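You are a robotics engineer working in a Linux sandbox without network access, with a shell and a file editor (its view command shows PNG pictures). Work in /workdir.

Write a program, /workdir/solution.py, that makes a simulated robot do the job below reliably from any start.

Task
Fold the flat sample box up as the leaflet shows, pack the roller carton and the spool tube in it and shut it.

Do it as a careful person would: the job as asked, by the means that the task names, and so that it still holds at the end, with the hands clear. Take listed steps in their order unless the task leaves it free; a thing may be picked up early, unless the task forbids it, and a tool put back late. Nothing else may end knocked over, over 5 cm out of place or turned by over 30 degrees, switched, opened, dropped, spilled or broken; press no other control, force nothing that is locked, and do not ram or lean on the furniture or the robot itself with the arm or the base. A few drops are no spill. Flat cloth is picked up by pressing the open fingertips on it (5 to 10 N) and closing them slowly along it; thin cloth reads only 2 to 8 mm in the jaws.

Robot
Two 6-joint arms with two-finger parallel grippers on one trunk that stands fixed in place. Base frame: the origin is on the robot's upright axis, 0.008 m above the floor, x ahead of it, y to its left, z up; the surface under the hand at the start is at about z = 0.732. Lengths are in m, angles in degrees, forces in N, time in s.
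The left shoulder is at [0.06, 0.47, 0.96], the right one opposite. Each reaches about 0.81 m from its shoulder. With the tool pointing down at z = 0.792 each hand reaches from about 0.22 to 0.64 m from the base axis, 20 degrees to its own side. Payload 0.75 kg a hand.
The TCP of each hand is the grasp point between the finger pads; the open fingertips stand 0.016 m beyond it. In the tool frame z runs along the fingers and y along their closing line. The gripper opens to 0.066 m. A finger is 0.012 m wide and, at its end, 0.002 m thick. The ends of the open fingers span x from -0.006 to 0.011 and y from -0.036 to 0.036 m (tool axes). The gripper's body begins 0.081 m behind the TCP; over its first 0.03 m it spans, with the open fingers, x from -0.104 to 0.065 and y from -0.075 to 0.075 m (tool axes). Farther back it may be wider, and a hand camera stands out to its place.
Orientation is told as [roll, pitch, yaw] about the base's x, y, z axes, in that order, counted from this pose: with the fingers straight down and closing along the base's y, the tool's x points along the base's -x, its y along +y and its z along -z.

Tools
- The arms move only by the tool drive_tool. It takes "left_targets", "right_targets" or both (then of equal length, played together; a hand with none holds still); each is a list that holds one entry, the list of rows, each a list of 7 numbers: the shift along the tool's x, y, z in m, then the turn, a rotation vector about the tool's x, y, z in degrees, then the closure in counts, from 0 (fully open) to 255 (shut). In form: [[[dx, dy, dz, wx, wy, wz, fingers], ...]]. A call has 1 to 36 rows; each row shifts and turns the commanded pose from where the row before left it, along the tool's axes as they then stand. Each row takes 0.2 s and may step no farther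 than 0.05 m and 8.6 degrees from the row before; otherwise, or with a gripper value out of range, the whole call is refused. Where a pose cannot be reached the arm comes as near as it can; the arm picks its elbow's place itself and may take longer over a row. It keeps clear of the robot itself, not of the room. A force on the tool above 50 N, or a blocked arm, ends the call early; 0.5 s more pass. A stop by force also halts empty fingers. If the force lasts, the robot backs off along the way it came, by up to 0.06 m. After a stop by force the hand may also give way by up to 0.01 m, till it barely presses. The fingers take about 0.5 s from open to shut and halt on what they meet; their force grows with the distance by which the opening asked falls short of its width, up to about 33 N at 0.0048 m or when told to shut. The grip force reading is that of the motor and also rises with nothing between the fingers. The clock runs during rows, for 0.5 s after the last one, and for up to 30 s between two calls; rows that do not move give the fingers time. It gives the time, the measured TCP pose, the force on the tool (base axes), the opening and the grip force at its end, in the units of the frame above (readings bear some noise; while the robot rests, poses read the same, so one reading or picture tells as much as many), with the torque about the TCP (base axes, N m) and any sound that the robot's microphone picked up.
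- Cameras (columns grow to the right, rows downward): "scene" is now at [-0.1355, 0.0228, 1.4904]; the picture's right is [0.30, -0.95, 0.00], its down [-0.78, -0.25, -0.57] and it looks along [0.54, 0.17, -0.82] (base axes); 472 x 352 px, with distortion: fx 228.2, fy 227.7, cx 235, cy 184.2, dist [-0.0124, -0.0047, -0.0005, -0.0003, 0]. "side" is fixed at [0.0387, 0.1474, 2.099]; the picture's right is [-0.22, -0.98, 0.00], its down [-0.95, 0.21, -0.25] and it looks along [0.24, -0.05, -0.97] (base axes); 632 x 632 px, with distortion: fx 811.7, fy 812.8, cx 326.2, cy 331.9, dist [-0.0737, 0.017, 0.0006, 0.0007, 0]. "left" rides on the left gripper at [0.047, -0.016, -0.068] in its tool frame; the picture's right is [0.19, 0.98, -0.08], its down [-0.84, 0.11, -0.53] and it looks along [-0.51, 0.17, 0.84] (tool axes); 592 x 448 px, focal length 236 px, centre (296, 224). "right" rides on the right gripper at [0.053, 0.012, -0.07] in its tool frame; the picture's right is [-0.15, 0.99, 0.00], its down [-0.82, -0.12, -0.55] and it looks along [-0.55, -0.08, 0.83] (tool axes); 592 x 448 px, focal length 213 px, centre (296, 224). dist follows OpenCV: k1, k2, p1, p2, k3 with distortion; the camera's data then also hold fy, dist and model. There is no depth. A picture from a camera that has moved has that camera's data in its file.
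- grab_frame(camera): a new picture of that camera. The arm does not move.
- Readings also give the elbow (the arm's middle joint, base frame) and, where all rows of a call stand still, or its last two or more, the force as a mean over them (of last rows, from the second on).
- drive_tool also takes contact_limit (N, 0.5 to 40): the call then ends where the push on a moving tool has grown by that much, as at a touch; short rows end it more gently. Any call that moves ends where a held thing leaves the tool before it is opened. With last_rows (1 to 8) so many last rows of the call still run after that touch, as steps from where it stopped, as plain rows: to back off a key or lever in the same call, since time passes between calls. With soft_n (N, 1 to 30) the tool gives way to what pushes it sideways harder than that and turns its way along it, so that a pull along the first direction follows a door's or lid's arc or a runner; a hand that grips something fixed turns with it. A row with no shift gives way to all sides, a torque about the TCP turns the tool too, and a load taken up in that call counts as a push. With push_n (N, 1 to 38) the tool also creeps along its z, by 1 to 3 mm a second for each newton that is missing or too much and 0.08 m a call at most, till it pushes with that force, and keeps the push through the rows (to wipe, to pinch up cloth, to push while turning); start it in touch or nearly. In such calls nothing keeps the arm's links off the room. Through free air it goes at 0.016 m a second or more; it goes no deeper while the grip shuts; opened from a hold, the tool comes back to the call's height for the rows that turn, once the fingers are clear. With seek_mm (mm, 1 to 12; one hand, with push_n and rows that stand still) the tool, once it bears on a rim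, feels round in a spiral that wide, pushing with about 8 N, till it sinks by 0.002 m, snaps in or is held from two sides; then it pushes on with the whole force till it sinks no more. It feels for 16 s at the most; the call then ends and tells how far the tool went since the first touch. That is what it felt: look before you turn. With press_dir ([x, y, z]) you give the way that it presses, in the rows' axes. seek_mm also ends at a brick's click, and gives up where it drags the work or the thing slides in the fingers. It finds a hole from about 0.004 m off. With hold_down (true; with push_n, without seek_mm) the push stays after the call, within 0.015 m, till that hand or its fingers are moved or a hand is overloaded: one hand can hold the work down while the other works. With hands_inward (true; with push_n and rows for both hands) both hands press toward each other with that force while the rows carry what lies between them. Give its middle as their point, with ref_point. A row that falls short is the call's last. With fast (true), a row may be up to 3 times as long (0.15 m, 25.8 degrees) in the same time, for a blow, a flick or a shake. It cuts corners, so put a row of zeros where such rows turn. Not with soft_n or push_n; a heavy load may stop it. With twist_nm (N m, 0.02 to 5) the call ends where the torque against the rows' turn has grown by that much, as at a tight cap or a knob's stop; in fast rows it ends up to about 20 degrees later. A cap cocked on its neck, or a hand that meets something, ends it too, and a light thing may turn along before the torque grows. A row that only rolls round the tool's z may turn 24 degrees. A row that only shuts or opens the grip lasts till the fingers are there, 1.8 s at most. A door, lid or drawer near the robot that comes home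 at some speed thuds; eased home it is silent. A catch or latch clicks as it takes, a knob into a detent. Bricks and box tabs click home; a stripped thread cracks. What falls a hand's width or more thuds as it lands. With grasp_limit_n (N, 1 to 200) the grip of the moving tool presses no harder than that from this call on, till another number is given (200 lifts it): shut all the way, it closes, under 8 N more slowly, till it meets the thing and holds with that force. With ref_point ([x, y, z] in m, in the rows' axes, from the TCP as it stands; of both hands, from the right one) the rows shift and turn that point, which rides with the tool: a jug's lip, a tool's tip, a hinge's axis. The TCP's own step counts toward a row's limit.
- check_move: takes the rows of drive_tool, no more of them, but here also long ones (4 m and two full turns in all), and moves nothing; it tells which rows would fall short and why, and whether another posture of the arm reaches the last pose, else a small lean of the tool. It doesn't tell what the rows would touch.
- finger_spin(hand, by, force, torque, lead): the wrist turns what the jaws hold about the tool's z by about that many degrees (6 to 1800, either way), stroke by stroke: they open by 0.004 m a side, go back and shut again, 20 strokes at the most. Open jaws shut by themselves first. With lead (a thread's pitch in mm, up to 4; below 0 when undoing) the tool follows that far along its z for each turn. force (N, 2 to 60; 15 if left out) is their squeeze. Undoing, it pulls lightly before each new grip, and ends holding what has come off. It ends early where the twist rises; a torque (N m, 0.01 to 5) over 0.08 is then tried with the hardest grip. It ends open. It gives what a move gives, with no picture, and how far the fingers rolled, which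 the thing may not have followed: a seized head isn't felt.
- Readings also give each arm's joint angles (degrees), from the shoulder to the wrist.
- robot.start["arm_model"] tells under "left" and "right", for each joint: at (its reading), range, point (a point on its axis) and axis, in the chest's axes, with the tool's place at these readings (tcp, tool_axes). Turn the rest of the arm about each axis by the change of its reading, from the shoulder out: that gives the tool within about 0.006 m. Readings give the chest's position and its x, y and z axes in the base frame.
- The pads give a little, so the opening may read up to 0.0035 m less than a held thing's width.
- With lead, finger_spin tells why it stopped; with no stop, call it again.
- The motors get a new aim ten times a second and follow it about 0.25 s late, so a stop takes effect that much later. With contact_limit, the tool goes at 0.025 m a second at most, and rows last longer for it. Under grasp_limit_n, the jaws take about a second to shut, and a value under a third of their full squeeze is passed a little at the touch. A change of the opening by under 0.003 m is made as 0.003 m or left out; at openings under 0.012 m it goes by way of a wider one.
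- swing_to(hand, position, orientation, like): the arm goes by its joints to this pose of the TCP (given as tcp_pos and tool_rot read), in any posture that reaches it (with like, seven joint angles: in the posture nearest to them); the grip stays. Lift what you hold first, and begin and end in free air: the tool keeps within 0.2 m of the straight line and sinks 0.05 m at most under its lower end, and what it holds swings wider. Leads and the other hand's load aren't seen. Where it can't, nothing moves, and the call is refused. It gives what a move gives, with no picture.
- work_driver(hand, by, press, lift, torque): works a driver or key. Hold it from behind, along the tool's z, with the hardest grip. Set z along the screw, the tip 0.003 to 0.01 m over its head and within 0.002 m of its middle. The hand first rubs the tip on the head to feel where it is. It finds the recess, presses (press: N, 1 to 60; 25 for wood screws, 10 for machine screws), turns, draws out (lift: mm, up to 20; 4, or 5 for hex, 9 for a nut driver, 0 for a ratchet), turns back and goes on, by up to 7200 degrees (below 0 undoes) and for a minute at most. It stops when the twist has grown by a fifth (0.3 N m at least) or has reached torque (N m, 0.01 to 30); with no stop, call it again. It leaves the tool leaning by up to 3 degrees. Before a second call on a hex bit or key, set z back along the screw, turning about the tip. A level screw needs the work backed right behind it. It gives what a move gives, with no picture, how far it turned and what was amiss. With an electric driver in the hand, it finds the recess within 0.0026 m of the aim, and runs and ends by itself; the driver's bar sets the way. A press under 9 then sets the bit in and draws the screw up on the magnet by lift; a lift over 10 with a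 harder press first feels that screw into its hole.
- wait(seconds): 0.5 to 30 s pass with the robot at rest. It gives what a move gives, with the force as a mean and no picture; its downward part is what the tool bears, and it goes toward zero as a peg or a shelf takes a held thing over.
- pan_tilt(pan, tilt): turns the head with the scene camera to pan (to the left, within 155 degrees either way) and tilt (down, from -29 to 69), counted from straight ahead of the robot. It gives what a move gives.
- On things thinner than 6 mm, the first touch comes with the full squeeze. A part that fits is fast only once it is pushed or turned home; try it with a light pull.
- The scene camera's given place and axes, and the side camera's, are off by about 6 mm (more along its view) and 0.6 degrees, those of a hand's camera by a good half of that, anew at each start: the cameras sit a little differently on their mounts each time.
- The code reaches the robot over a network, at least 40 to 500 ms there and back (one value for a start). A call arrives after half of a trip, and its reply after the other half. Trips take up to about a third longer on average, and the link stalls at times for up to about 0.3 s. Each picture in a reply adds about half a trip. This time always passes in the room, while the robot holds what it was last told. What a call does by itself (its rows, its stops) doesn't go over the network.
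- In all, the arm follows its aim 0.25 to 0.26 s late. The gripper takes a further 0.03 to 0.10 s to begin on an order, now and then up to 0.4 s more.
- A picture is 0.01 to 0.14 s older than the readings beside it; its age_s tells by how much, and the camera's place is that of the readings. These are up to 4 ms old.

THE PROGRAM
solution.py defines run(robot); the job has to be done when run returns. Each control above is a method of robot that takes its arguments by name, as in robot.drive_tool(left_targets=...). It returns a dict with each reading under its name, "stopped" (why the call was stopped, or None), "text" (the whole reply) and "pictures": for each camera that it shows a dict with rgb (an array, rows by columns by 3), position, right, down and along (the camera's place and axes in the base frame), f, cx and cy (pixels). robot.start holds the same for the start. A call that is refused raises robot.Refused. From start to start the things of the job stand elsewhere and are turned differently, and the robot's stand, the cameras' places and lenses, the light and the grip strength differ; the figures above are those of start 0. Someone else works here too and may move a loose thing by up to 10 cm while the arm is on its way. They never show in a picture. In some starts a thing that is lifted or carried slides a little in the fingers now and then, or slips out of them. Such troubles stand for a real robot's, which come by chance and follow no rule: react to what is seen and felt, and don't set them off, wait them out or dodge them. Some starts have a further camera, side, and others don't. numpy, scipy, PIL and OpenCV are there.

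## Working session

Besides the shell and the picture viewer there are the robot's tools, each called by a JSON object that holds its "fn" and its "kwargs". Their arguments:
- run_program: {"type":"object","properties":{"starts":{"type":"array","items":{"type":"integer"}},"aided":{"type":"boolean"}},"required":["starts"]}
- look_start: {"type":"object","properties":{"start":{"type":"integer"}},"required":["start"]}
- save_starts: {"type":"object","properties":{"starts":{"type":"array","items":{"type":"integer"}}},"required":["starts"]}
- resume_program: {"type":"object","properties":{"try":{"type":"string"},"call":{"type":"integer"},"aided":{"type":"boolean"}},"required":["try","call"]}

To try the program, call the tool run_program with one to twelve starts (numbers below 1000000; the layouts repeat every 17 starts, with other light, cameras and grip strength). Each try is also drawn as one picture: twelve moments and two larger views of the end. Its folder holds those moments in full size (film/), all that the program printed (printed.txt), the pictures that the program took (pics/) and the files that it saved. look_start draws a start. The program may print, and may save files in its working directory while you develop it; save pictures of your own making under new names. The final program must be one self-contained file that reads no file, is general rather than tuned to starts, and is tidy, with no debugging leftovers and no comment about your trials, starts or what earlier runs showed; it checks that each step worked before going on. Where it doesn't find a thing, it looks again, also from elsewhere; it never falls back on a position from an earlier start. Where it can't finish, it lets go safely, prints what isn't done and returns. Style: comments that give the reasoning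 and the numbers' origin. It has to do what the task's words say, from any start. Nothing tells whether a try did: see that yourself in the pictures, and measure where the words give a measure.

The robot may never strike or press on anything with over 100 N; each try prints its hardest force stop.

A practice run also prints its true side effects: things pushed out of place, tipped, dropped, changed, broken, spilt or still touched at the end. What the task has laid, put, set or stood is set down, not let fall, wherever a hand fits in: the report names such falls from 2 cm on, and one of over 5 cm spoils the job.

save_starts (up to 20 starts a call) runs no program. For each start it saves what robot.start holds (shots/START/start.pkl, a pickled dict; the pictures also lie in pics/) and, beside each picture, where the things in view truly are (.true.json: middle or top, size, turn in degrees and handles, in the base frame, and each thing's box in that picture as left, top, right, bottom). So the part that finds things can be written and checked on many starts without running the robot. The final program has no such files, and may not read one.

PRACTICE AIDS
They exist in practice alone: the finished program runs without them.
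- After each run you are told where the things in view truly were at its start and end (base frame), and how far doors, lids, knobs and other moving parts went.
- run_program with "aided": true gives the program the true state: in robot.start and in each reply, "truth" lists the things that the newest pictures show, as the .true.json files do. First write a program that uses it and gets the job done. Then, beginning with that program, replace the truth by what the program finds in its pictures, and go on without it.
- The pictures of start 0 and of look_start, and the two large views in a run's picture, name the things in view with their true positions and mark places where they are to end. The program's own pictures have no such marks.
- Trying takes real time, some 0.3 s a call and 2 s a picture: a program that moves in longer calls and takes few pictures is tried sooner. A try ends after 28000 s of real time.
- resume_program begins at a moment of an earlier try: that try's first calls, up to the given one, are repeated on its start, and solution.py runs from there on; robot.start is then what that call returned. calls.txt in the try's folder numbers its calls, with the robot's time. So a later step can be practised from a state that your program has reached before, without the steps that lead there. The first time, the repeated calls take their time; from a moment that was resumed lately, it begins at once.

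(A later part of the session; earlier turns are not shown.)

```bash
cd /workdir && ls && wc -l src/*.py dev/*.py && cat mk.sh o.sh
```

```text
__pycache__
cal.pkl
cal2.pkl
ck
dev
fing.pkl
fit0.py
fit1.py
fit2.py
lib.py
mk.sh
o.sh
pics
runs
shots
show.py
solution.py
src
start0
t1.py
t10.py
t11.py
t12.py
t13.py
t14.py
t2.py
t3.py
t4.py
t5.py
t6.py
t7.py
t8.py
t9.py
tools_show.py
util.py
v
  247 src/a_geom.py
  353 src/b_vision.py
  146 src/c_motion.py
  146 src/d_plan.py
  207 src/f_fold.py
   52 dev/base.py
  146 dev/dbg.py
   19 dev/e1.py
   30 dev/e2.py
   33 dev/e3.py
   36 dev/e4.py
   28 dev/e5.py
   16 dev/e6.py
   12 dev/e7.py
 1471 total
#!/bin/bash
cd /workdir; cat src/*.py dev/dbg.py dev/$1.py > solution.py; python3 -m py_compile solution.py
#!/bin/bash
# o.sh [from-call] [to-call] [run]: full lines only within the range, outside it only events
cd /workdir; python3 - "$@" <<'P'
import sys,glob,re
a=sys.argv[1:]; lo=int(a[0]) if a else 10**6; hi=int(a[1]) if len(a)>1 else 10**6
d=sorted(glob.glob('runs/'+(a[2] if len(a)>2 else '')+'*'))[-1]; n=0; buf=''
for l in open(d+'/out.txt'):
    l=l.rstrip(); m=re.match(r'(\d+) (dr|sw|wa) t\d+',l)
    if m: n=int(m[1])
    if lo<=n<=hi: print(buf,end='\n' if buf else ''); buf=''; print(l[:260]); continue
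    if m:
        r=re.sub(r' [LR] b\[.*?\] e\[.*?\] F\[.*?\] w[-\d.]+|box \[.*?\] -?\d+ t\d+','',l[m.end():]).strip()
        if r: buf+=' %d:%s'%(n,r[:170])
    elif l.startswith('   fit'):
        if '(' in l or float(l.split()[2])<.6: buf+=' <'+' '.join(l.split()[1:3]+l.split()[7:])+'>'
    else: print(buf,end='\n' if buf else ''); buf=''; print(l[:200])
print(buf)
P
```

```bash
cd /workdir && cat src/a_geom.py src/b_vision.py
```

```text
import functools
import itertools
import math

import cv2
import numpy as np
from scipy.ndimage import map_coordinates
from scipy.spatial import ConvexHull
from scipy.spatial.transform import Rotation

MM = 0.001
DEG = math.pi / 180
EX, EY, EZ = np.eye(3)
HANDS = ("left", "right")


# ---------------------------------------------------------------- rotations

def unit(v):
    v = np.asarray(v, float)
    return v / np.linalg.norm(v, axis=-1, keepdims=True)


def rot(v):
    return cv2.Rodrigues(np.asarray(v, float))[0]


def rotvec(R):
    return Rotation.from_matrix(R).as_rotvec()


def rx(a):
    return rot([a, 0, 0])


def ry(a):
    return rot([0, a, 0])


def rz(a):
    return rot([0, 0, a])


def aimed(along, closing):
    """Tool axes from the way that the fingers point and the way that they close."""
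    x = unit(np.cross(closing, along))
    return np.column_stack([x, np.cross(unit(along), x), unit(along)])


def wrap(a):
    return (a + math.pi) % (2 * math.pi) - math.pi


# ---------------------------------------------------------------- the robot

# Link lengths and shoulders are those of robot.start["arm_model"].
UPPER_ARM, FOREARM, WRIST_TO_TCP = 0.3059, 0.3, 0.1997
TIP = 0.016                  # the fingertips' distance beyond the TCP
SHOULDER = {"left": np.array([0.06, 0.47, 0.96]), "right": np.array([0.06, -0.47, 0.96])}
DOWN = np.diag([-1.0, 1.0, -1.0])


def forward(hand, q):
    """Fingertip position, tool axes, joint axes and points on them. The joints are waist,
    upper arm from upright, elbow from straight, forearm roll, wrist bend and tool roll."""
    waist = rz(q[0])
    fore = waist @ ry(q[1] + q[2])
    shoulder = SHOULDER[hand]
    elbow = shoulder + UPPER_ARM * (waist @ ry(q[1]))[:, 2]
    wrist = elbow + FOREARM * fore[:, 2]
    rolled = fore @ rz(q[3])
    R = rolled @ ry(q[4]) @ rz(q[5])
    axes = np.array([EZ, waist[:, 1], waist[:, 1], fore[:, 2], rolled[:, 1], R[:, 2]])
    points = np.array([shoulder, shoulder, elbow, wrist, wrist, wrist])
    return wrist + (WRIST_TO_TCP + TIP) * R[:, 2], R, axes, points


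def inverse(hand, tip, R):
    """The elbow-up joints for a fingertip pose; out of reach, the arm is stretched."""
    w = tip - (WRIST_TO_TCP + TIP) * R[:, 2] - SHOULDER[hand]
    d = min(np.linalg.norm(w), UPPER_ARM + FOREARM - 1e-6)
    waist = math.atan2(w[1], w[0])
    lean = math.atan2(math.hypot(w[0], w[1]), w[2])
    upper = lean - math.acos((UPPER_ARM ** 2 + d * d - FOREARM ** 2) / (2 * UPPER_ARM * d))
    fore = lean + math.acos((FOREARM ** 2 + d * d - UPPER_ARM ** 2) / (2 * FOREARM * d))
    M = (rz(waist) @ ry(fore)).T @ R
    return np.array([waist, upper, fore - upper, math.atan2(M[1, 2], M[0, 2]),
                     math.acos(np.clip(M[2, 2], -1, 1)), math.atan2(M[2, 1], -M[2, 0])])


def jacobian(hand, q):
    tip, _, axes, points = forward(hand, q)
    return np.vstack([np.cross(axes, tip - points).T, axes.T])


def weight_torques(hand, q):
    """Each joint's load from the arm's own weight, about 1 at a usual reach. The masses (kg)
    are those of a light arm; only their pattern matters, as the give is fitted."""
    _, R, axes, points = forward(hand, q)
    shoulder, elbow, wrist = points[1:4]
    masses = [(0.8, 0.3 * shoulder + 0.7 * elbow, 2), (0.75, (elbow + wrist) / 2, 3),
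              (0.9, wrist + 0.095 * R[:, 2] - 0.011 * R[:, 0], 6)]
    torques = np.zeros(6)
    for mass, middle, joints in masses:
        torques[:joints] += 9.81 * mass * np.cross(middle - points, axes)[:joints, 2]
    return torques / [1, 6, 3, 1, 1, 0.2]


def solid(corners):
    """A convex body as its half spaces."""
    return np.unique(ConvexHull(corners).equations.round(6), axis=0)


def brick(x, y, z):
    return np.array([[a, b, c] for a in x for b in y for c in z]) * MM


def finger_end(side, opening):
    """The corners of a finger's last 30 mm, fitted to its outline in the hands' own cameras."""
    corners = np.vstack([brick((-1.8, 8.6), (0, side * 1.3), (0,)),
                         brick((-10.3, 15), (side * 2.2, side * 13.9), (-30,))])
    return corners + [0, side * opening / 2, 0]


def hand_parts(opening):
    """Corners of the hand's convex parts, from the fingertips in tool axes, as measured in
    pictures of one hand taken by the other: two tapered fingers and their roots, the rail, the
    housing on -x, the camera bracket on +x, and the wrist."""
    parts = []
    for side in (1, -1):
        place = np.array([0, side * opening / 2, 0])
        knee = brick((-17, 23), (side * 3.5, side * 21), (-50,)) + place
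        root = brick((-24, 30), (side * 5, side * 24), (-58, -92)) + place
        parts += [np.vstack([finger_end(side, opening), knee]), np.vstack([knee, root])]
    return parts + [brick((-27, 30), (-76, 76), (-92, -127)),
                    brick((-105, -25), (-23, 23), (-105, -155)),
                    brick((25, 66), (-12, 12), (-92, -112)),
                    brick((-30, 30), (-36, 36), (-125, -240))]


# ---------------------------------------------------------------- the blank

CARD = 0.003


def both(half):
    return half + [(-x, y) for x, y in half[::-1]]


def cut_blank():
    """The panels: parent, a point of the crease, the way out from it, and the outline, in mm
    from the middle of the bottom. Measured on stacked pictures of the flat blank. The rolled
    front wall lies toward +y, the lid toward -y; "+" and "-" name the two sides along x."""
    panels = {
        "bottom": (None, (0, 0), (0, 0), both([(86.5, -74.1), (86.5, 74.1)])),
        "front": ("bottom", (0, 74.1), (0, 1),
                  both([(86.5, 74.1), (88, 80), (88, 122.4), (84, 122.4)])),
        "top": ("front", (0, 122.4), (0, 1), both([(84, 122.4), (83.6, 129)])),
        "inner": ("top", (0, 129), (0, 1), both([(83.6, 129), (80.7, 175.3), (65, 175.3),
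                                                 (63, 178.3), (32, 178.3), (30, 175.3)])),
        "back": ("bottom", (0, -74.1), (0, -1),
                 both([(81.7, -122.4), (86.5, -122.4), (86.5, -74.1)])),
        "lid": ("back", (0, -122.4), (0, -1), both([(76.5, -260.3), (81.7, -260.3), (81.7, -253.3),
                                                    (81.7, -129.5), (81.7, -122.4)])),
        "flap": ("lid", (0, -260.3), (0, -1), both([(65, -300), (76.5, -260.3)])),
    }
    for s, tag in ((1, "+"), (-1, "-")):
        def side(outline):
            return [(s * x, y) for x, y in outline][::s]
        panels["side" + tag] = ("bottom", (s * 86.5, 0), (s, 0), side(
            [(86.5, -71), (133, -71), (134.7, -71), (134.7, 71), (133, 71), (86.5, 71)]))
        panels["front ear" + tag] = ("side" + tag, (s * 111.5, 71), (0, 1), side(
            [(90, 71), (133, 71), (133, 111), (123, 131), (90, 131)]))
        panels["back ear" + tag] = ("side" + tag, (s * 111.5, -71), (0, -1), side(
            [(90, -126.3), (123, -126.3), (133, -107), (133, -71), (90, -71)]))
        panels["wing" + tag] = ("lid", (s * 81.7, -191.3), (s, 0), side(
            [(81.7, -253.3), (122, -239), (122, -173.5), (114, -159), (106, -147), (98, -138),
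             (90, -131.5), (81.7, -129.5)]))
    return {name: (parent, np.array([*at, 0]) * MM, np.array([*out, 0.0]), np.array(outline) * MM)
            for name, (parent, at, out, outline) in panels.items()}


PANELS = cut_blank()
NAMES = list(PANELS)
CREASES = NAMES[1:]
SLOTS = [np.array([(x, 65.3), (x, 70), (x + 37, 70), (x + 37, 65.3)]) * MM for x in (-66, 29)]


def hangs_on(panel, crease):
    while panel is not None and panel != crease:
        panel = PANELS[panel][0]
    return panel is not None


HANGS = np.array([[hangs_on(p, c) for c in CREASES] for p in NAMES])


def folded(angles, origin=np.zeros(3), axes=np.eye(3)):
    """For each panel, (R, t) that takes a point of the flat blank to its place at these
    crease angles (radians, by name)."""
    frames = {"bottom": (axes, origin)}
    for name in CREASES:
        parent, at, out, _ = PANELS[name]
        R, t = frames[parent]
        turn = rot(np.array([out[1], -out[0], 0]) * angles.get(name, 0.0))
        frames[name] = (R @ turn, t + R @ (at - turn @ at))
    return frames


def panel_map():
    """The flat blank as a picture of panel numbers, 2 px a mm, with the origin at (300, 640)."""
    picture = np.full((1040, 600), 255, np.uint8)
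    shapes = [(i, PANELS[n][3]) for i, n in enumerate(NAMES)] + [(255, slot) for slot in SLOTS]
    for number, outline in shapes:
        cv2.fillPoly(picture, [np.round(outline * 2000 + [300, 640]).astype(np.int32)], number)
    return picture


PANEL_MAP = panel_map()


def panel_at(x, y):
    column = np.clip(np.nan_to_num(x) * 2000 + 300.5, 0, 599).astype(int)
    row = np.clip(np.nan_to_num(y) * 2000 + 640.5, 0, 1039).astype(int)
    return PANEL_MAP[row, column]


def edge_samples():
    """Points every 3 mm along all outlines: place, outward normal, panel, and the number of
    the crease that they lie on (-1 on a cut edge)."""
    rows = []
    shapes = [(i, PANELS[n][3]) for i, n in enumerate(NAMES) if i] + [(0, s) for s in SLOTS]
    for number, outline in shapes:
        for a, b in zip(outline, np.roll(outline, -1, 0)):
            count = int(np.linalg.norm(b - a) / (3 * MM) + 0.4)
            along = unit(b - a)
            out = np.array([along[1], -along[0]])
            for k in range(count):
                p = a + (b - a) * (k + 0.5) / count
                other = int(panel_at(*(p + 1.0 * MM * out)))
                crease = -1 if other in (255, number) else max(other, number) - 1
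                rows.append([*p, 0, *out, 0, number, crease])
    rows = np.array(rows)
    return rows[:, :3], rows[:, 3:6], rows[:, 6].astype(int), rows[:, 7].astype(int)


EDGE_POINT, EDGE_NORMAL, EDGE_PANEL, EDGE_CREASE = edge_samples()


# ---------------------------------------------------------------- pictures

class Picture:
    """One camera picture with its lens. The pose is the given one until it is corrected."""

    def __init__(self, camera, data):
        self.camera = camera
        self.rgb = cv2.GaussianBlur(data["rgb"].astype(np.float32), (0, 0), 0.8)
        self.size = np.array(self.rgb.shape[1::-1])
        self.focal = np.array([data["f"], data.get("fy", data["f"])])
        self.centre = np.array([data["cx"], data["cy"]]) - 0.5
        self.dist = np.array(data.get("dist", np.zeros(5)), float)
        u, _, v = np.linalg.svd(np.array([data["right"], data["down"], data["along"]]).T)
        self.given = (np.array(data["position"], float), u @ v)
        self.eye, self.axes = self.given
        red, blue = self.rgb[..., 0], self.rgb[..., 2]
        self.warmth = (red - blue) / (red + blue + 12)     # hardly changed by shade
        self.light = np.log(self.rgb.sum(-1) + 20)

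    def project(self, points):
        d = (points - self.eye) @ self.axes
        xy = d[..., :2] / np.maximum(d[..., 2:], 1e-3)
        if self.dist.any():
            k1, k2, p1, p2, k3 = self.dist
            x, y = xy[..., 0], xy[..., 1]
            r2 = np.minimum(x * x + y * y, 3.0)
            k = 1 + r2 * (k1 + r2 * (k2 + r2 * k3))
            xy = np.stack([x * k + 2 * p1 * x * y + p2 * (r2 + 2 * x * x),
                           y * k + p1 * (r2 + 2 * y * y) + 2 * p2 * x * y], -1)
        return xy * self.focal + self.centre

    def shows(self, points, margin=2):
        uv = self.project(points)
        ahead = (points - self.eye) @ self.axes[:, 2] > 0.015
        return ahead & (uv > margin).all(-1) & (uv < self.size - 1 - margin).all(-1)


def sample(image, uv):
    return map_coordinates(image, [uv[..., 1], uv[..., 0]], order=1, mode="nearest")


def card_hits(frames, eye, rays):
    """For each panel and ray, the multiple of the ray at which it meets the panel (or inf)."""
    hits = np.full((len(NAMES), len(rays)), np.inf)
    for number, name in enumerate(NAMES):
        R, t = frames[name]
        o, d = (eye - t) @ R, rays @ R
        k = -o[2] / np.where(abs(d[:, 2]) < 1e-9, 1e-9, d[:, 2])
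        meets = (k > 0) & (panel_at(o[0] + k * d[:, 0], o[1] + k * d[:, 1]) == number)
        hits[number, meets] = k[meets]
    return hits


def solid_hits(solids, eye, rays):
    """The multiple of each ray at which it first enters one of the (planes, margin) solids."""
    first = np.full(len(rays), np.inf)
    for planes, margin in solids:
        gap = planes[:, :3] @ eye + planes[:, 3] - margin
        if gap.max() < 0:
            continue                   # a camera's own bracket
        rate = rays @ planes[:, :3].T
        k = -gap / np.where(abs(rate) < 1e-12, 1e-12, rate)
        enter = np.where(rate < 0, k, 0).max(1)
        leave = np.where(rate >= 0, k, np.inf).min(1)
        first = np.where(enter < leave, np.minimum(first, enter), first)
    return first


DECK = solid(brick((-300, 170), (-600, 600), (790, 833)))     # seen in the head camera


# ---------------------------------------------------------------- the estimate

class Estimate:
    """One Kalman filter over all that the pictures can tell: the arms' errors, the cameras'
    mounts, the box's pose and its crease angles. The blank itself is the calibration target."""

    def __init__(self, start):
        # Spreads follow the robot's description: some degrees in the wrist, some mm in the rest.
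        arm = np.r_[np.array([1, 1, 1, 2.5, 2.5, 2.5, 0.5, 0.7, 1.2, 1.2, 0.7]) * DEG,
                    [6 * MM] * 3, [0.5 * DEG] * 2]
        blocks = {"box": [0.02, 0.02, 0.012, 1e-4, 1e-4, 5 * DEG], "creases": [1e-4] * len(CREASES)}
        for hand in HANDS:
            blocks[hand + " arm"] = arm
            blocks[hand + " rest"] = self.REST
            blocks[hand] = [3 * MM, 3 * MM, 7 * MM] + [0.4 * DEG] * 3
        for camera in ("scene", "side"):
            blocks[camera] = [6 * MM, 6 * MM, 12 * MM] + [0.7 * DEG] * 3
        ends = np.cumsum([len(b) for b in blocks.values()])
        self.at = {k: np.arange(e - len(b), e) for (k, b), e in zip(blocks.items(), ends)}
        self.at.update({c: self.at["creases"][i] for i, c in enumerate(CREASES)})
        self.x = np.zeros(ends[-1])
        self.P = np.diag(np.concatenate(list(blocks.values())) ** 2)
        self.card_warmth = {}
        self.joints, self.opening, self.mount = {}, {}, {}
        self.take_readings(start)
        for hand in HANDS:
            tip, R = forward(hand, self.joints[hand])[:2]
            eye, axes = Picture(hand, start["pictures"][hand]).given
            self.mount[hand] = ((eye - tip) @ R, R.T @ axes)

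    # What the fitted arm model leaves unexplained at any one pose.
    REST = np.array([1.0 * MM] * 3 + [0.25 * DEG] * 3)

    def take_readings(self, reply):
        for hand in HANDS:
            R = Rotation.from_euler("xyz", reply[hand + "_tool_rot"], degrees=True).as_matrix() @ DOWN
            self.move_arm(hand, inverse(hand, reply[hand + "_tcp_pos"] + TIP * R[:, 2], R))
            self.opening[hand] = reply[hand + "_gripper_width"]

    def move_arm(self, hand, q):
        """The unexplained rest belongs to a posture, so it fades as the joints turn."""
        keep = math.exp(-np.linalg.norm(wrap(q - self.joints.get(hand, q))) / (60 * DEG))
        i = self.at[hand + " rest"]
        self.x[i] *= keep
        self.P[i] *= keep
        self.P[:, i] *= keep
        self.P[i, i] += (1 - keep ** 2) * self.REST ** 2
        self.joints[hand] = q

    def hand_pose(self, hand, q=None, slopes=False):
        """Where the fingertips truly are at these joint readings."""
        q = self.joints[hand] if q is None else q
        a, rest = self.x[self.at[hand + " arm"]], self.x[self.at[hand + " rest"]]
        load = weight_torques(hand, q)
        true = q + a[:6] + np.r_[0, a[6:11]] * load
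        tip, R = forward(hand, true)[:2]
        lean, arm = rot([a[14], a[15], 0]), tip - SHOULDER[hand]
        pose = (SHOULDER[hand] + lean @ arm + a[11:14] + rest[:3], rot(rest[3:]) @ lean @ R)
        if not slopes:
            return pose
        J, A = jacobian(hand, true), np.zeros((6, len(self.x)))
        A[:, self.at[hand + " arm"]] = np.c_[J, (J * load)[:, 1:], np.eye(6)[:, :3],
                                             np.r_[np.cross(EX, arm), EX], np.r_[np.cross(EY, arm), EY]]
        A[:, self.at[hand + " rest"]] = np.eye(6)
        return (*pose, A)

    def joints_for(self, hand, tip, R, rounds=3):
        """The joint readings at which the fingertips truly have this pose."""
        aim, axes = np.array(tip, float), R
        for _ in range(rounds):
            p, Q = self.hand_pose(hand, inverse(hand, aim, axes))
            aim, axes = aim + np.clip(tip - p, -0.03, 0.03), R @ Q.T @ axes
        return inverse(hand, aim, axes)

    def place_camera(self, pic):
        """Corrects the picture's pose; returns that pose's slopes by the state."""
        A = np.zeros((6, len(self.x)))
        eye, axes = pic.given
        if pic.camera in HANDS:
            tip, R, A = self.hand_pose(pic.camera, slopes=True)
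            offset, turn = self.mount[pic.camera]
            eye, axes = tip + R @ offset, R @ turn
            A[:3] += np.cross(A[3:].T, eye - tip).T
        i = self.at[pic.camera]
        pic.eye, pic.axes = eye + axes @ self.x[i[:3]], axes @ rot(self.x[i[3:]])
        A[:3, i[:3]] = A[3:, i[3:]] = axes
        return A

    def box_pose(self):
        b = self.x[self.at["box"]]
        return b[:3], rot([b[3], b[4], 0]) @ rz(b[5])

    def angles(self):
        return dict(zip(CREASES, self.x[self.at["creases"]]))

    def angle(self, crease):
        return self.x[self.at[crease]] / DEG

    def doubt(self, crease):
        return math.sqrt(self.P[self.at[crease], self.at[crease]]) / DEG

    def frames(self):
        return folded(self.angles(), *self.box_pose())

    def reset(self, i, value, spread):
        self.x[i] = value
        self.P[i] = 0
        self.P[:, i] = 0
        self.P[i, i] = np.square(spread)

    def expect(self, crease, degrees, spread):
        self.reset(self.at[crease], degrees * DEG, spread * DEG)

    def loosen_box(self, mm, degrees):
        i = self.at["box"][[0, 1, 5]]
        self.P[i, i] += np.square([mm * MM, mm * MM, degrees * DEG])

    def robot_solids(self, camera):
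        solids = [(DECK, 0.01)]
        for hand in HANDS:
            tip, R = self.hand_pose(hand)
            margin = 1.5 * MM if hand == camera else 6 * MM
            solids += [(solid(tip + part @ R.T), margin) for part in hand_parts(self.opening[hand])]
            points = forward(hand, self.joints[hand])[3]
            cube = brick(*[(-40, 40)] * 3)
            solids += [(solid(np.vstack([points[k] + cube, points[k + 1] + cube])), 0) for k in (1, 2)]
        return solids

    def outline(self, pic, frames, which):
        """The chosen edge samples as this camera sees them: place, way along and way out.
        Where the cut face is turned to the camera, the outline is the card's far rim."""
        R = np.array([frames[n][0] for n in NAMES])[EDGE_PANEL[which]]
        t = np.array([frames[n][1] for n in NAMES])[EDGE_PANEL[which]]
        p = t + np.einsum("nij,nj->ni", R, EDGE_POINT[which])
        out, face = np.einsum("nij,nj->ni", R, EDGE_NORMAL[which]), R[:, :, 2]
        view = pic.eye - p
        rim = -np.sign((view * face).sum(1) * (view * out).sum(1))
        p = p + rim[:, None] * face * CARD / 2
        along = np.cross(face, out)
        across = unit(np.cross(along, pic.eye - p) + 1e-12)
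        across *= np.where((across * out).sum(1) < 0, -1, 1)[:, None]
        return p, along, across

    def visible_edges(self, pic, frames, solids, which):
        """Those of the edge samples that are in plain view, and whether card lies behind them."""
        bend = np.array([frames[c][0][:, 2] @ frames[PANELS[c][0]][0][:, 2] for c in CREASES] + [0])
        which = which[bend[EDGE_CREASE[which]] < math.cos(35 * DEG)]
        p, _, across = self.outline(pic, frames, which)
        rays = p - pic.eye
        far = np.linalg.norm(rays, axis=1)
        beside = across * (3 * far / pic.focal[0])[:, None]
        seen = pic.shows(p, 4)
        for shift in (-beside, beside):
            hits = card_hits(frames, pic.eye, rays + shift)
            hits[EDGE_PANEL[which], np.arange(len(which))] = np.inf
            seen &= hits.min(0) > 1 - (5 * MM + 6 * far / pic.focal[0]) / far
            seen &= solid_hits(solids, pic.eye, rays + shift) > 1
        on_card = np.isfinite(hits.min(0))
        return which[seen], on_card[seen]

    def card_mask(self, pic):
        """1 on card, 0 elsewhere. The bench is 0.19 to 0.38 less warm than the card under any
        light, the black hands and the white leaflet lie between, the yellow carton far above."""
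        card = self.card_warmth.get(pic.camera)
        low, high = (0.085, 0.5) if card is None else (card - 0.12, card + 0.22)
        return np.clip(np.minimum(pic.warmth - low, high - pic.warmth) / 0.06 + 0.5, 0, 1)

    def edge_strength(self, pic, mask, uv, normal, steps, on_card):
        """How much like the expected edge the picture is, at these steps along each normal."""
        at = uv[:, None] + steps[None, :, None] * normal[:, None]

        def across(image, pixels):
            return sample(image, at - pixels * normal[:, None]), sample(image, at + pixels * normal[:, None])
        inside, outside = across(mask, 2.0)
        warm = np.subtract(*across(pic.rgb[..., 0] - 0.8 * pic.rgb[..., 2], 1.0))
        shade = np.subtract(*across(pic.light, 1.0))
        free = inside * (1 - 0.8 * outside) * np.maximum(warm, 0) / 25
        return np.where(on_card[:, None], inside * outside * abs(shade) / 0.1, free)

    def fit(self, pic):
        """Draws the model's edges onto those of the picture. The measurements are trusted more
        from round to round, and each is sought only as far off as the estimate is unsure."""
        x0, information = self.x.copy(), np.linalg.inv(self.P)
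        P, mask = self.P, self.card_mask(pic)
        for turn, slack in enumerate((40, 20, 10, 5, 2, 0, 0)):
            A = self.place_camera(pic)
            frames = self.frames()
            if turn in (0, 2, 4):
                which, on_card = self.visible_edges(pic, frames, self.robot_solids(pic.camera),
                                                    np.arange(len(EDGE_PANEL)))
                if len(which) < 10:
                    self.x = x0
                    return 0.0
            p, along, across = self.outline(pic, frames, which)
            uv = pic.project(p)
            slope = np.stack([(pic.project(p + 1e-5 * e) - uv) / 1e-5 for e in np.eye(3)], -1)
            normal = unit(np.einsum("nij,nj->ni", slope, along)[:, ::-1] * [1, -1] + 1e-9)
            normal *= np.sign(np.einsum("ni,nij,nj->n", normal, slope, across))[:, None]
            g = np.einsum("ni,nij->nj", normal, slope)
            J = -np.c_[g, np.cross(p - pic.eye, g)] @ A
            J[:, self.at["box"]] = np.c_[g, np.cross(p - frames["bottom"][1], g)]
            for k, crease in enumerate(CREASES):
                (R, t), (_, at, out, _) = frames[crease], PANELS[crease]
                J[:, self.at[crease]] = (np.cross(p - t - R @ at, g) @ R @ np.cross(out, EZ)
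                                         * HANGS[EDGE_PANEL[which], k])
            own = np.hypot(0.5, 0.4 * MM * np.linalg.norm(g, axis=1)) * np.where(on_card, 1.6, 1)
            unsure = np.minimum(np.sqrt(((J @ P) * J).sum(1) + 4 * own ** 2), 25)
            steps = np.arange(-1, 1.001, 1 / 50) * max(2.5 * unsure.max(), 8)
            strength = self.edge_strength(pic, mask, uv, normal, steps, on_card)
            peak = (strength >= np.roll(strength, 1, 1)) & (strength > np.roll(strength, -1, 1))
            score = np.minimum(strength, 1) * peak * np.exp(-0.5 * (steps / (1.5 * unsure[:, None])) ** 2)
            best = score[:, 1:-1].argmax(1) + 1
            a, b, c = (strength[np.arange(len(best)), best + k] for k in (-1, 0, 1))
            miss = steps[best] + (steps[1] - steps[0]) * np.clip(
                0.5 * (a - c) / np.minimum(a - 2 * b + c, -1e-6), -1, 1)
            found = (b > 0.35) & (abs(miss) < 3 * unsure)
            trust = found * np.minimum(b, 1) / ((2.5 * own) ** 2 + slack ** 2)
            change = np.zeros(len(x0))
            for shrink in (1, 0.6, 0.35):
                scale = np.maximum(shrink * unsure, 1.5 * own)
                w = trust / (1 + ((miss - J @ change) / scale) ** 2) ** 2
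                P = np.linalg.inv(information + (J.T * w) @ J)
                change = P @ (J.T @ (w * miss) + information @ (x0 - self.x))
            self.x = self.x + change
        agree = found & (abs(miss - J @ change) < 3 * own)
        self.P = (P + P.T) / 2
        self.place_camera(pic)
        self.agreed = (which, agree, on_card)
        free = agree & ~on_card
        if free.sum() > 40 and pic.camera not in self.card_warmth:
            self.card_warmth[pic.camera] = float(np.median(sample(pic.warmth, (uv - 4 * normal)[free])))
        return agree[~on_card].mean() if (~on_card).sum() > 10 else agree.mean()

    def fit_fingers(self, pic):
        """The open fingers' outline in their own camera tells how that sits on its bracket."""
        i = self.at[pic.camera]
        offset, turn = self.mount[pic.camera]
        share = np.linspace(0.12, 0.88, 8)[:, None]
        ends = [finger_end(side, self.opening[pic.camera]) for side in (1, -1)]
        rims = [(e[a] + share * (e[b] - e[a]), e[b] - e[a], e.mean(0))
                for e in ends for a, b in ((0, 2), (0, 4), (3, 7))]
        p, along, middle = (np.vstack([np.broadcast_to(r[k], (8, 3)) for r in rims]) for k in range(3))

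        def seen(m, points):
            pic.eye, pic.axes = offset + turn @ m[:3], turn @ rot(m[3:])
            return pic.project(points)
        uv = seen(self.x[i], p)
        normal = unit((seen(self.x[i], p + 0.01 * along) - uv)[:, ::-1] * [1, -1])
        normal *= np.sign(((uv - seen(self.x[i], middle)) * normal).sum(1))[:, None]
        red = np.log(pic.rgb[..., 0] + 10)

        def step_up(at, n):
            return sample(red, at + 1.5 * n) - sample(red, at - 1.5 * n)
        # The bracket may be 10 mm off, which is many pixels this near: search before fitting.
        tries = np.random.default_rng(0).multivariate_normal(self.x[i], 1.5 * self.P[np.ix_(i, i)], 3000)
        m = max(tries, key=lambda m: np.clip(step_up(seen(m, p), 2 * normal), 0, 0.5).sum())
        for reach in (6, 3, 2):
            uv, steps = seen(m, p), np.arange(-reach, reach, 0.1)
            rise = step_up(uv[:, None] + steps[:, None] * normal[:, None], normal[:, None])
            rise *= sample(pic.rgb[..., 0], uv[:, None] + steps[:, None] * normal[:, None]) + 10
            miss = steps[rise.argmax(1)]
            w = (rise.max(1) > 25) / (1 + (2 * miss / reach) ** 2) ** 2 / 1.5 ** 2
            J = np.zeros((len(p), len(self.x)))
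            J[:, i] = np.array([((seen(m + 1e-5 * e, p) - uv) * normal).sum(1) / 1e-5 for e in np.eye(6)]).T
            P = np.linalg.inv(np.linalg.inv(self.P) + (J.T * w) @ J)
            x = self.x + P @ J.T @ (w * (miss + J[:, i] @ (m - self.x[i])))
            m = x[i]
        good = ((rise.max(1) > 25) & (abs(miss) < 1.2)).reshape(2, -1).mean(1).min() > 0.6
        if good:
            self.x, self.P = x, (P + P.T) / 2
        self.place_camera(pic)
        return good

    def attach(self, pic):
        """A hand's picture carries that arm's newest reading in its camera's place."""
        if pic.camera in HANDS:
            offset, turn = self.mount[pic.camera]
            R = pic.given[1] @ turn.T
            self.move_arm(pic.camera, inverse(pic.camera, pic.given[0] - R @ offset, R))
        self.place_camera(pic)
```

```bash
cd /workdir && cat src/c_motion.py src/d_plan.py
```

```text
# ---------------------------------------------------------------- moving

OPEN, SHUT = 0.066, 0.0


class Pose:
    """Where a hand's fingertips are to be, their opening (None: as before), and the force in N
    with which they are to bear on what they touch."""

    def __init__(self, tip, axes, opening=None, push=(0, 0, 0)):
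        self.tip, self.axes = np.array(tip, float), axes
        self.opening, self.push = opening, np.array(push, float)

    def but(self, shift=(0, 0, 0), opening=None, push=(0, 0, 0)):
        return Pose(self.tip + shift, self.axes, self.opening if opening is None else opening, push)

    def toward(self, other, share):
        return Pose(self.tip + share * (other.tip - self.tip),
                    self.axes @ rot(share * rotvec(self.axes.T @ other.axes)),
                    self.opening + share * (other.opening - self.opening),
                    self.push + share * (other.push - self.push))


def on_panel(frame, point, axes, opening, finger=0):
    """The pose that puts the middle of one finger's end (+1 or -1; 0: midway between the two)
    at a point of a panel. Point (mm) and tool axes are given as on the flat blank."""
    R, t = frame
    middle = np.array([3.4 * MM, finger * opening / 2, 0])
    return Pose(t + R @ (np.array(point) * MM - axes @ middle), R @ axes, opening)


class Arm:
    """Turns wanted joint angles into commands. A joint with friction stays behind its command
    by a fixed angle, on the side that it came from, so the command is given that much lead."""

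    # From readings against commands: the droop and the friction both grow with a joint's load.
    DROOP = np.array([0, 0.87, 0.35, 0.3, 0.3, 0]) * DEG
    LAG = np.array([0.06, 0, 0, 0.1, 0.22, 0.12]) * DEG
    LAG_BY_LOAD = np.array([0, 0.55, 0.35, 0, 0, 0]) * DEG
    STIFFNESS = np.array([130, 450, 400, 40, 100, 20.0])          # N m a radian, from pressing

    def __init__(self, hand, q, pose):
        self.hand, self.aim, self.wanted, self.command = hand, pose, q, q
        self.way, self.sag, self.lost = np.zeros(6), np.zeros(6), True

    def row(self, q, pose):
        """The drive row that leads to these joint readings."""
        step = wrap(q - self.wanted)
        self.way = np.clip(self.way + step / (0.1 * DEG), -1, 1)
        self.sag *= math.exp(-np.linalg.norm(step) / (200 * DEG))
        press = jacobian(self.hand, q)[:3].T @ pose.push / self.STIFFNESS
        load = weight_torques(self.hand, q)
        p0, R0 = forward(self.hand, self.command)[:2]
        self.aim, self.wanted = pose, q
        self.command = (q - self.DROOP * load - self.sag + press
                        + (self.LAG + self.LAG_BY_LOAD * abs(load)) * self.way)
        p1, R1 = forward(self.hand, self.command)[:2]
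        shift = (p1 - TIP * R1[:, 2]) - (p0 - TIP * R0[:, 2])
        counts = round(255 * (1 - min(max(pose.opening / OPEN, 0), 1)))
        return [*map(float, shift @ R0), *map(float, rotvec(R0.T @ R1) / DEG), counts]


class Rig:
    """The robot together with the estimate: moves in true coordinates and takes pictures."""

    def __init__(self, robot):
        self.robot, self.reply = robot, robot.start
        self.est = Estimate(robot.start)
        self.arms = {h: Arm(h, self.est.joints[h], Pose(*self.est.hand_pose(h), OPEN)) for h in HANDS}

    def call(self, tool, **arguments):
        reply = getattr(self.robot, tool)(**arguments)
        if "left_tcp_pos" in reply:
            self.reply = reply
            self.est.take_readings(reply)
        return reply

    def aim(self, hand):
        return self.arms[hand].aim

    def tip(self, hand):
        return self.est.hand_pose(hand)[0]

    def swing(self, hand, pose):
        """Goes by the joints, which also makes the commanded pose known exactly."""
        arm = self.arms[hand]
        q = self.est.joints_for(hand, pose.tip, pose.axes)
        tip, R = forward(hand, q)[:2]
        s = 1 if hand == "right" else -1
        like = np.array([s * q[0], q[1], 0, q[2], s * q[3], q[4], s * q[5]]) / DEG + [0, -11.3, 0, 11.3, 0, 0, 0]
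        self.call("swing_to", hand=hand, position=(tip - TIP * R[:, 2]).tolist(), like=like.tolist(),
                  orientation=Rotation.from_matrix(R @ DOWN).as_euler("xyz", degrees=True).tolist())
        arm.way = np.sign(wrap(q - arm.wanted))
        arm.aim, arm.wanted, arm.command = pose.but(opening=arm.aim.opening), q, q
        arm.lost = False

    def move(self, speed=0.1, rest=0, **paths):
        """Leads each named hand through its poses (one, or a list), the hands in step, at this
        speed in m/s; then rests for so many rows."""
        options = {k: paths.pop(k) for k in list(paths) if k not in HANDS}
        paths = {h: p if isinstance(p, list) else [p] for h, p in paths.items()}
        steps = {h: [] for h in paths}
        now = {h: self.aim(h) for h in paths}
        for k in range(max(map(len, paths.values()))):
            goal = {h: p[min(k, len(p) - 1)] for h, p in paths.items()}
            goal = {h: Pose(g.tip, g.axes, now[h].opening if g.opening is None else g.opening, g.push)
                    for h, g in goal.items()}
            count = math.ceil(max(max(np.linalg.norm(goal[h].tip - now[h].tip) / (0.2 * speed),
                                      np.linalg.norm(rotvec(now[h].axes.T @ goal[h].axes))
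                                      / min(5.5 * DEG, speed * 2), 0.5) for h in paths))
            for h in paths:
                steps[h] += [now[h].toward(goal[h], (i + 1) / count) for i in range(count)]
            now = goal
        return self.drive({h: s + s[-1:] * rest for h, s in steps.items()}, **options)

    def drive(self, steps, **options):
        for first in range(0, max(map(len, steps.values())), 36):
            rows = {h + "_targets": [[self.arms[h].row(self.est.joints_for(h, p.tip, p.axes), p)
                                      for p in s[first:first + 36]]] for h, s in steps.items()}
            reply = self.call("drive_tool", **rows, **options)
            if reply["stopped"]:
                for h in steps:
                    arm = self.arms[h]
                    arm.wanted = arm.command = self.est.joints[h]
                    arm.aim, arm.lost = Pose(*self.est.hand_pose(h), arm.aim.opening), True
                return False
        return True

    def settle(self, *hands, within=1.0 * MM, tries=3):
        """In free air: takes out what the readings show to be left between aim and hand."""
        for _ in range(tries):
            off = [h for h in hands if np.linalg.norm(self.tip(h) - self.aim(h).tip) > within]
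            if not off:
                break
            for h in off:
                arm, q = self.arms[h], self.est.joints[h]
                arm.sag += np.clip(0.6 * wrap(q - arm.wanted), -DEG, DEG)
                arm.wanted = q
            self.move(rest=1, **{h: self.aim(h) for h in off})

    def picture(self, camera):
        pic = Picture(camera, self.call("grab_frame", camera=camera)["pictures"][camera])
        self.est.attach(pic)
        return pic


# ---------------------------------------------------------------- keeping clear

def other(hand):
    return HANDS[hand == "left"]


def wires(corners, step=0.02):
    """Points along all edges of a convex body and across its faces."""
    pairs = {tuple(sorted(p)) for s in ConvexHull(corners).simplices for p in itertools.combinations(s, 2)}
    lines = [np.linspace(corners[a], corners[b], 2 + int(np.linalg.norm(corners[a] - corners[b]) / step))
             for a, b in pairs]
    return np.unique(np.vstack(lines).round(5), axis=0)


@functools.lru_cache(None)
def hand_shape(opening_mm):
    """The parts' planes, where each part's planes begin, and points on the hand above its tips."""
    parts = hand_parts(opening_mm * MM)
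    planes = [solid(p) for p in parts]
    points = np.vstack([wires(p, 0.03) for p in parts])
    return np.vstack(planes), np.cumsum([0] + [len(p) for p in planes[:-1]]), points[points[:, 2] < -0.01]


def hand_points(pose):
    return pose.tip + hand_shape(4 * round(pose.opening / (4 * MM)))[2] @ pose.axes.T


def from_hand(pose, points):
    """How far these points are from each part of the hand; the first four are the fingers."""
    planes, firsts, _ = hand_shape(4 * round(pose.opening / (4 * MM)))
    return np.maximum.reduceat(planes[:, :3] @ ((points - pose.tip) @ pose.axes).T + planes[:, 3:], firsts)


def from_solid(planes, points):
    return (points @ planes[:, :3].T + planes[:, 3]).max(1)


def card_samples():
    x, y = np.mgrid[-130:131:13, -295:176:13].reshape(2, -1) * MM
    panel = np.r_[panel_at(x, y), EDGE_PANEL[::3]]
    points = np.r_[np.c_[x, y, 0 * x], EDGE_POINT[::3]]
    return {name: points[panel == i] for i, name in enumerate(NAMES)}


CARD_POINTS = card_samples()


def card_points(frames, names=NAMES):
    return np.vstack([CARD_POINTS[n] @ frames[n][0].T + frames[n][1] for n in names])


class Stuck(Exception):
    """A step that cannot be done, or that has failed."""


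class Planner(Rig):
    """Chooses among ways of doing a step the one with the most room all round."""

    def __init__(self, robot):
        super().__init__(robot)
        self.obstacles = {}

    def bench(self):
        return self.est.box_pose()[0][2] - CARD / 2

    def margins(self, hand, pose, frames, touched, partner):
        """The room left at a pose, in mm or degrees, the cheap checks first."""
        q = self.est.joints_for(hand, pose.tip, pose.axes, 1)
        wrist = pose.tip - (WRIST_TO_TCP + TIP) * pose.axes[:, 2]
        beyond = np.linalg.norm(wrist - SHOULDER[hand]) - UPPER_ARM - FOREARM
        yield "reach", 2 * (81 - q[1] / DEG) if beyond < 0 else -beyond / MM - 10
        # A nearly straight wrist would need fast rolls of the forearm.
        yield "wrist", min(172 - abs(q[3]) / DEG, 172 - abs(q[5]) / DEG, q[4] / DEG - 10, 124 - q[4] / DEG)
        points = hand_points(pose)
        forearm = np.linspace(wrist, forward(hand, q)[3][2], 7)
        yield "bench", 2 * (points[:, 2].min() - self.bench()) / MM
        # The robot halts of itself 20 mm short of its own body.
        yield "deck", 2 * (min(from_solid(DECK, points).min(), from_solid(DECK, forearm).min() - 0.04) / MM - 20)
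        for name, planes in self.obstacles.items():
            if name not in touched:
                yield name, min(from_solid(planes, points).min(), from_solid(planes, forearm).min() - 0.045) / MM
        if partner is not None:
            its_forearm = np.linspace(*forward(other(hand), inverse(other(hand), partner.tip, partner.axes))[3][2:4], 7)
            yield "other hand", min(from_hand(partner, points).min(), from_hand(pose, hand_points(partner)).min(),
                                    from_hand(partner, forearm).min() - 0.04,
                                    from_hand(pose, its_forearm).min() - 0.04) / MM - 15
        gap = from_hand(pose, card_points(frames, [n for n in NAMES if n not in touched])).min()
        if set(touched) & set(NAMES):
            gap = min(gap, from_hand(pose, card_points(frames, set(touched) & set(NAMES)))[4:].min())
        yield "card", 2 * (gap - CARD / 2) / MM

    def risk(self, hand, path, touched=(), partner=None, limit=np.inf):
        """Of a path of (pose, frames): 1 where a margin is used up, 0.1 where 18 are left."""
        joints = np.array([inverse(hand, pose.tip, pose.axes) for pose, _ in path])
        if len(path) > 1 and abs(np.diff(joints, axis=0)).max() > 100 * DEG:
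            return np.inf
        worst = {}
        for pose, frames in path[-1:] + path[:-1]:
            for name, margin in self.margins(hand, pose, frames, touched, partner):
                worst[name] = max(worst.get(name, 0), math.exp(min(-margin / 8, 20)))
                if sum(worst.values()) > limit:
                    return np.inf
        return sum(worst.values())

    def choose(self, what, options, path_of, touched=(), partner=None, dislike=None, limit=2.5):
        """The option, a tuple that begins with the hand, whose path runs the least risk."""
        best = None
        dislike = dislike or (lambda *option: 0)
        for option in sorted(options, key=lambda o: dislike(*o)):
            extra = dislike(*option)
            if extra >= limit:
                break
            cost = extra + self.risk(option[0], path_of(*option), touched, partner, limit - extra)
            if cost < limit:
                best, limit = option, cost
        if best is None:
            raise Stuck("there is no room to " + what)
        return best

    def travel(self, hand, goal, touched=()):
        """Through free air by the joints, over what is in the way or round it."""
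        if self.arms[hand].lost:
            self.swing(hand, self.aim(hand).but(0.02 * EZ))
        start, frames = self.aim(hand).but(), self.est.frames()
        goal = goal.but(opening=start.opening if goal.opening is None else goal.opening)

        def way(up, back, fineness):
            stops = [start] + [p.but(up * EZ + back * unit((SHOULDER[hand] - p.tip) * [0.3, 1, 0]))
                               for p in (start, goal) if up or back] + [goal]
            joints = [self.est.joints_for(hand, p.tip, p.axes) for p in stops]
            poses = []
            for a, b, qa, qb in zip(stops, stops[1:], joints, joints[1:]):
                speeds = np.array([jacobian(hand, q) @ (qb - qa) for q in np.linspace(qa, qb, 4)])
                count = 1 + int(fineness * max(np.linalg.norm(speeds[:, :3], axis=1).max() / 0.035,
                                               np.linalg.norm(speeds[:, 3:], axis=1).max() / (6.5 * DEG),
                                               abs(qb - qa).max() / (12 * DEG)))
                poses += [Pose(*self.est.hand_pose(hand, qa + k * (qb - qa)), a.toward(b, k).opening)
                          for k in np.arange(1, count + 1) / count]
            return poses
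        _, up, back = self.choose(
            "move the " + hand + " hand", itertools.product([hand], (0, 0.04, 0.09, 0.15), (0, 0.08, 0.16)),
            lambda _, up, back: [(p, frames) for p in way(up, back, 0.7)], touched, self.aim(other(hand)),
            lambda _, up, back: 0.5 * (up + back), 6)
        self.drive({hand: way(up, back, 1) + [goal] * 2})
```

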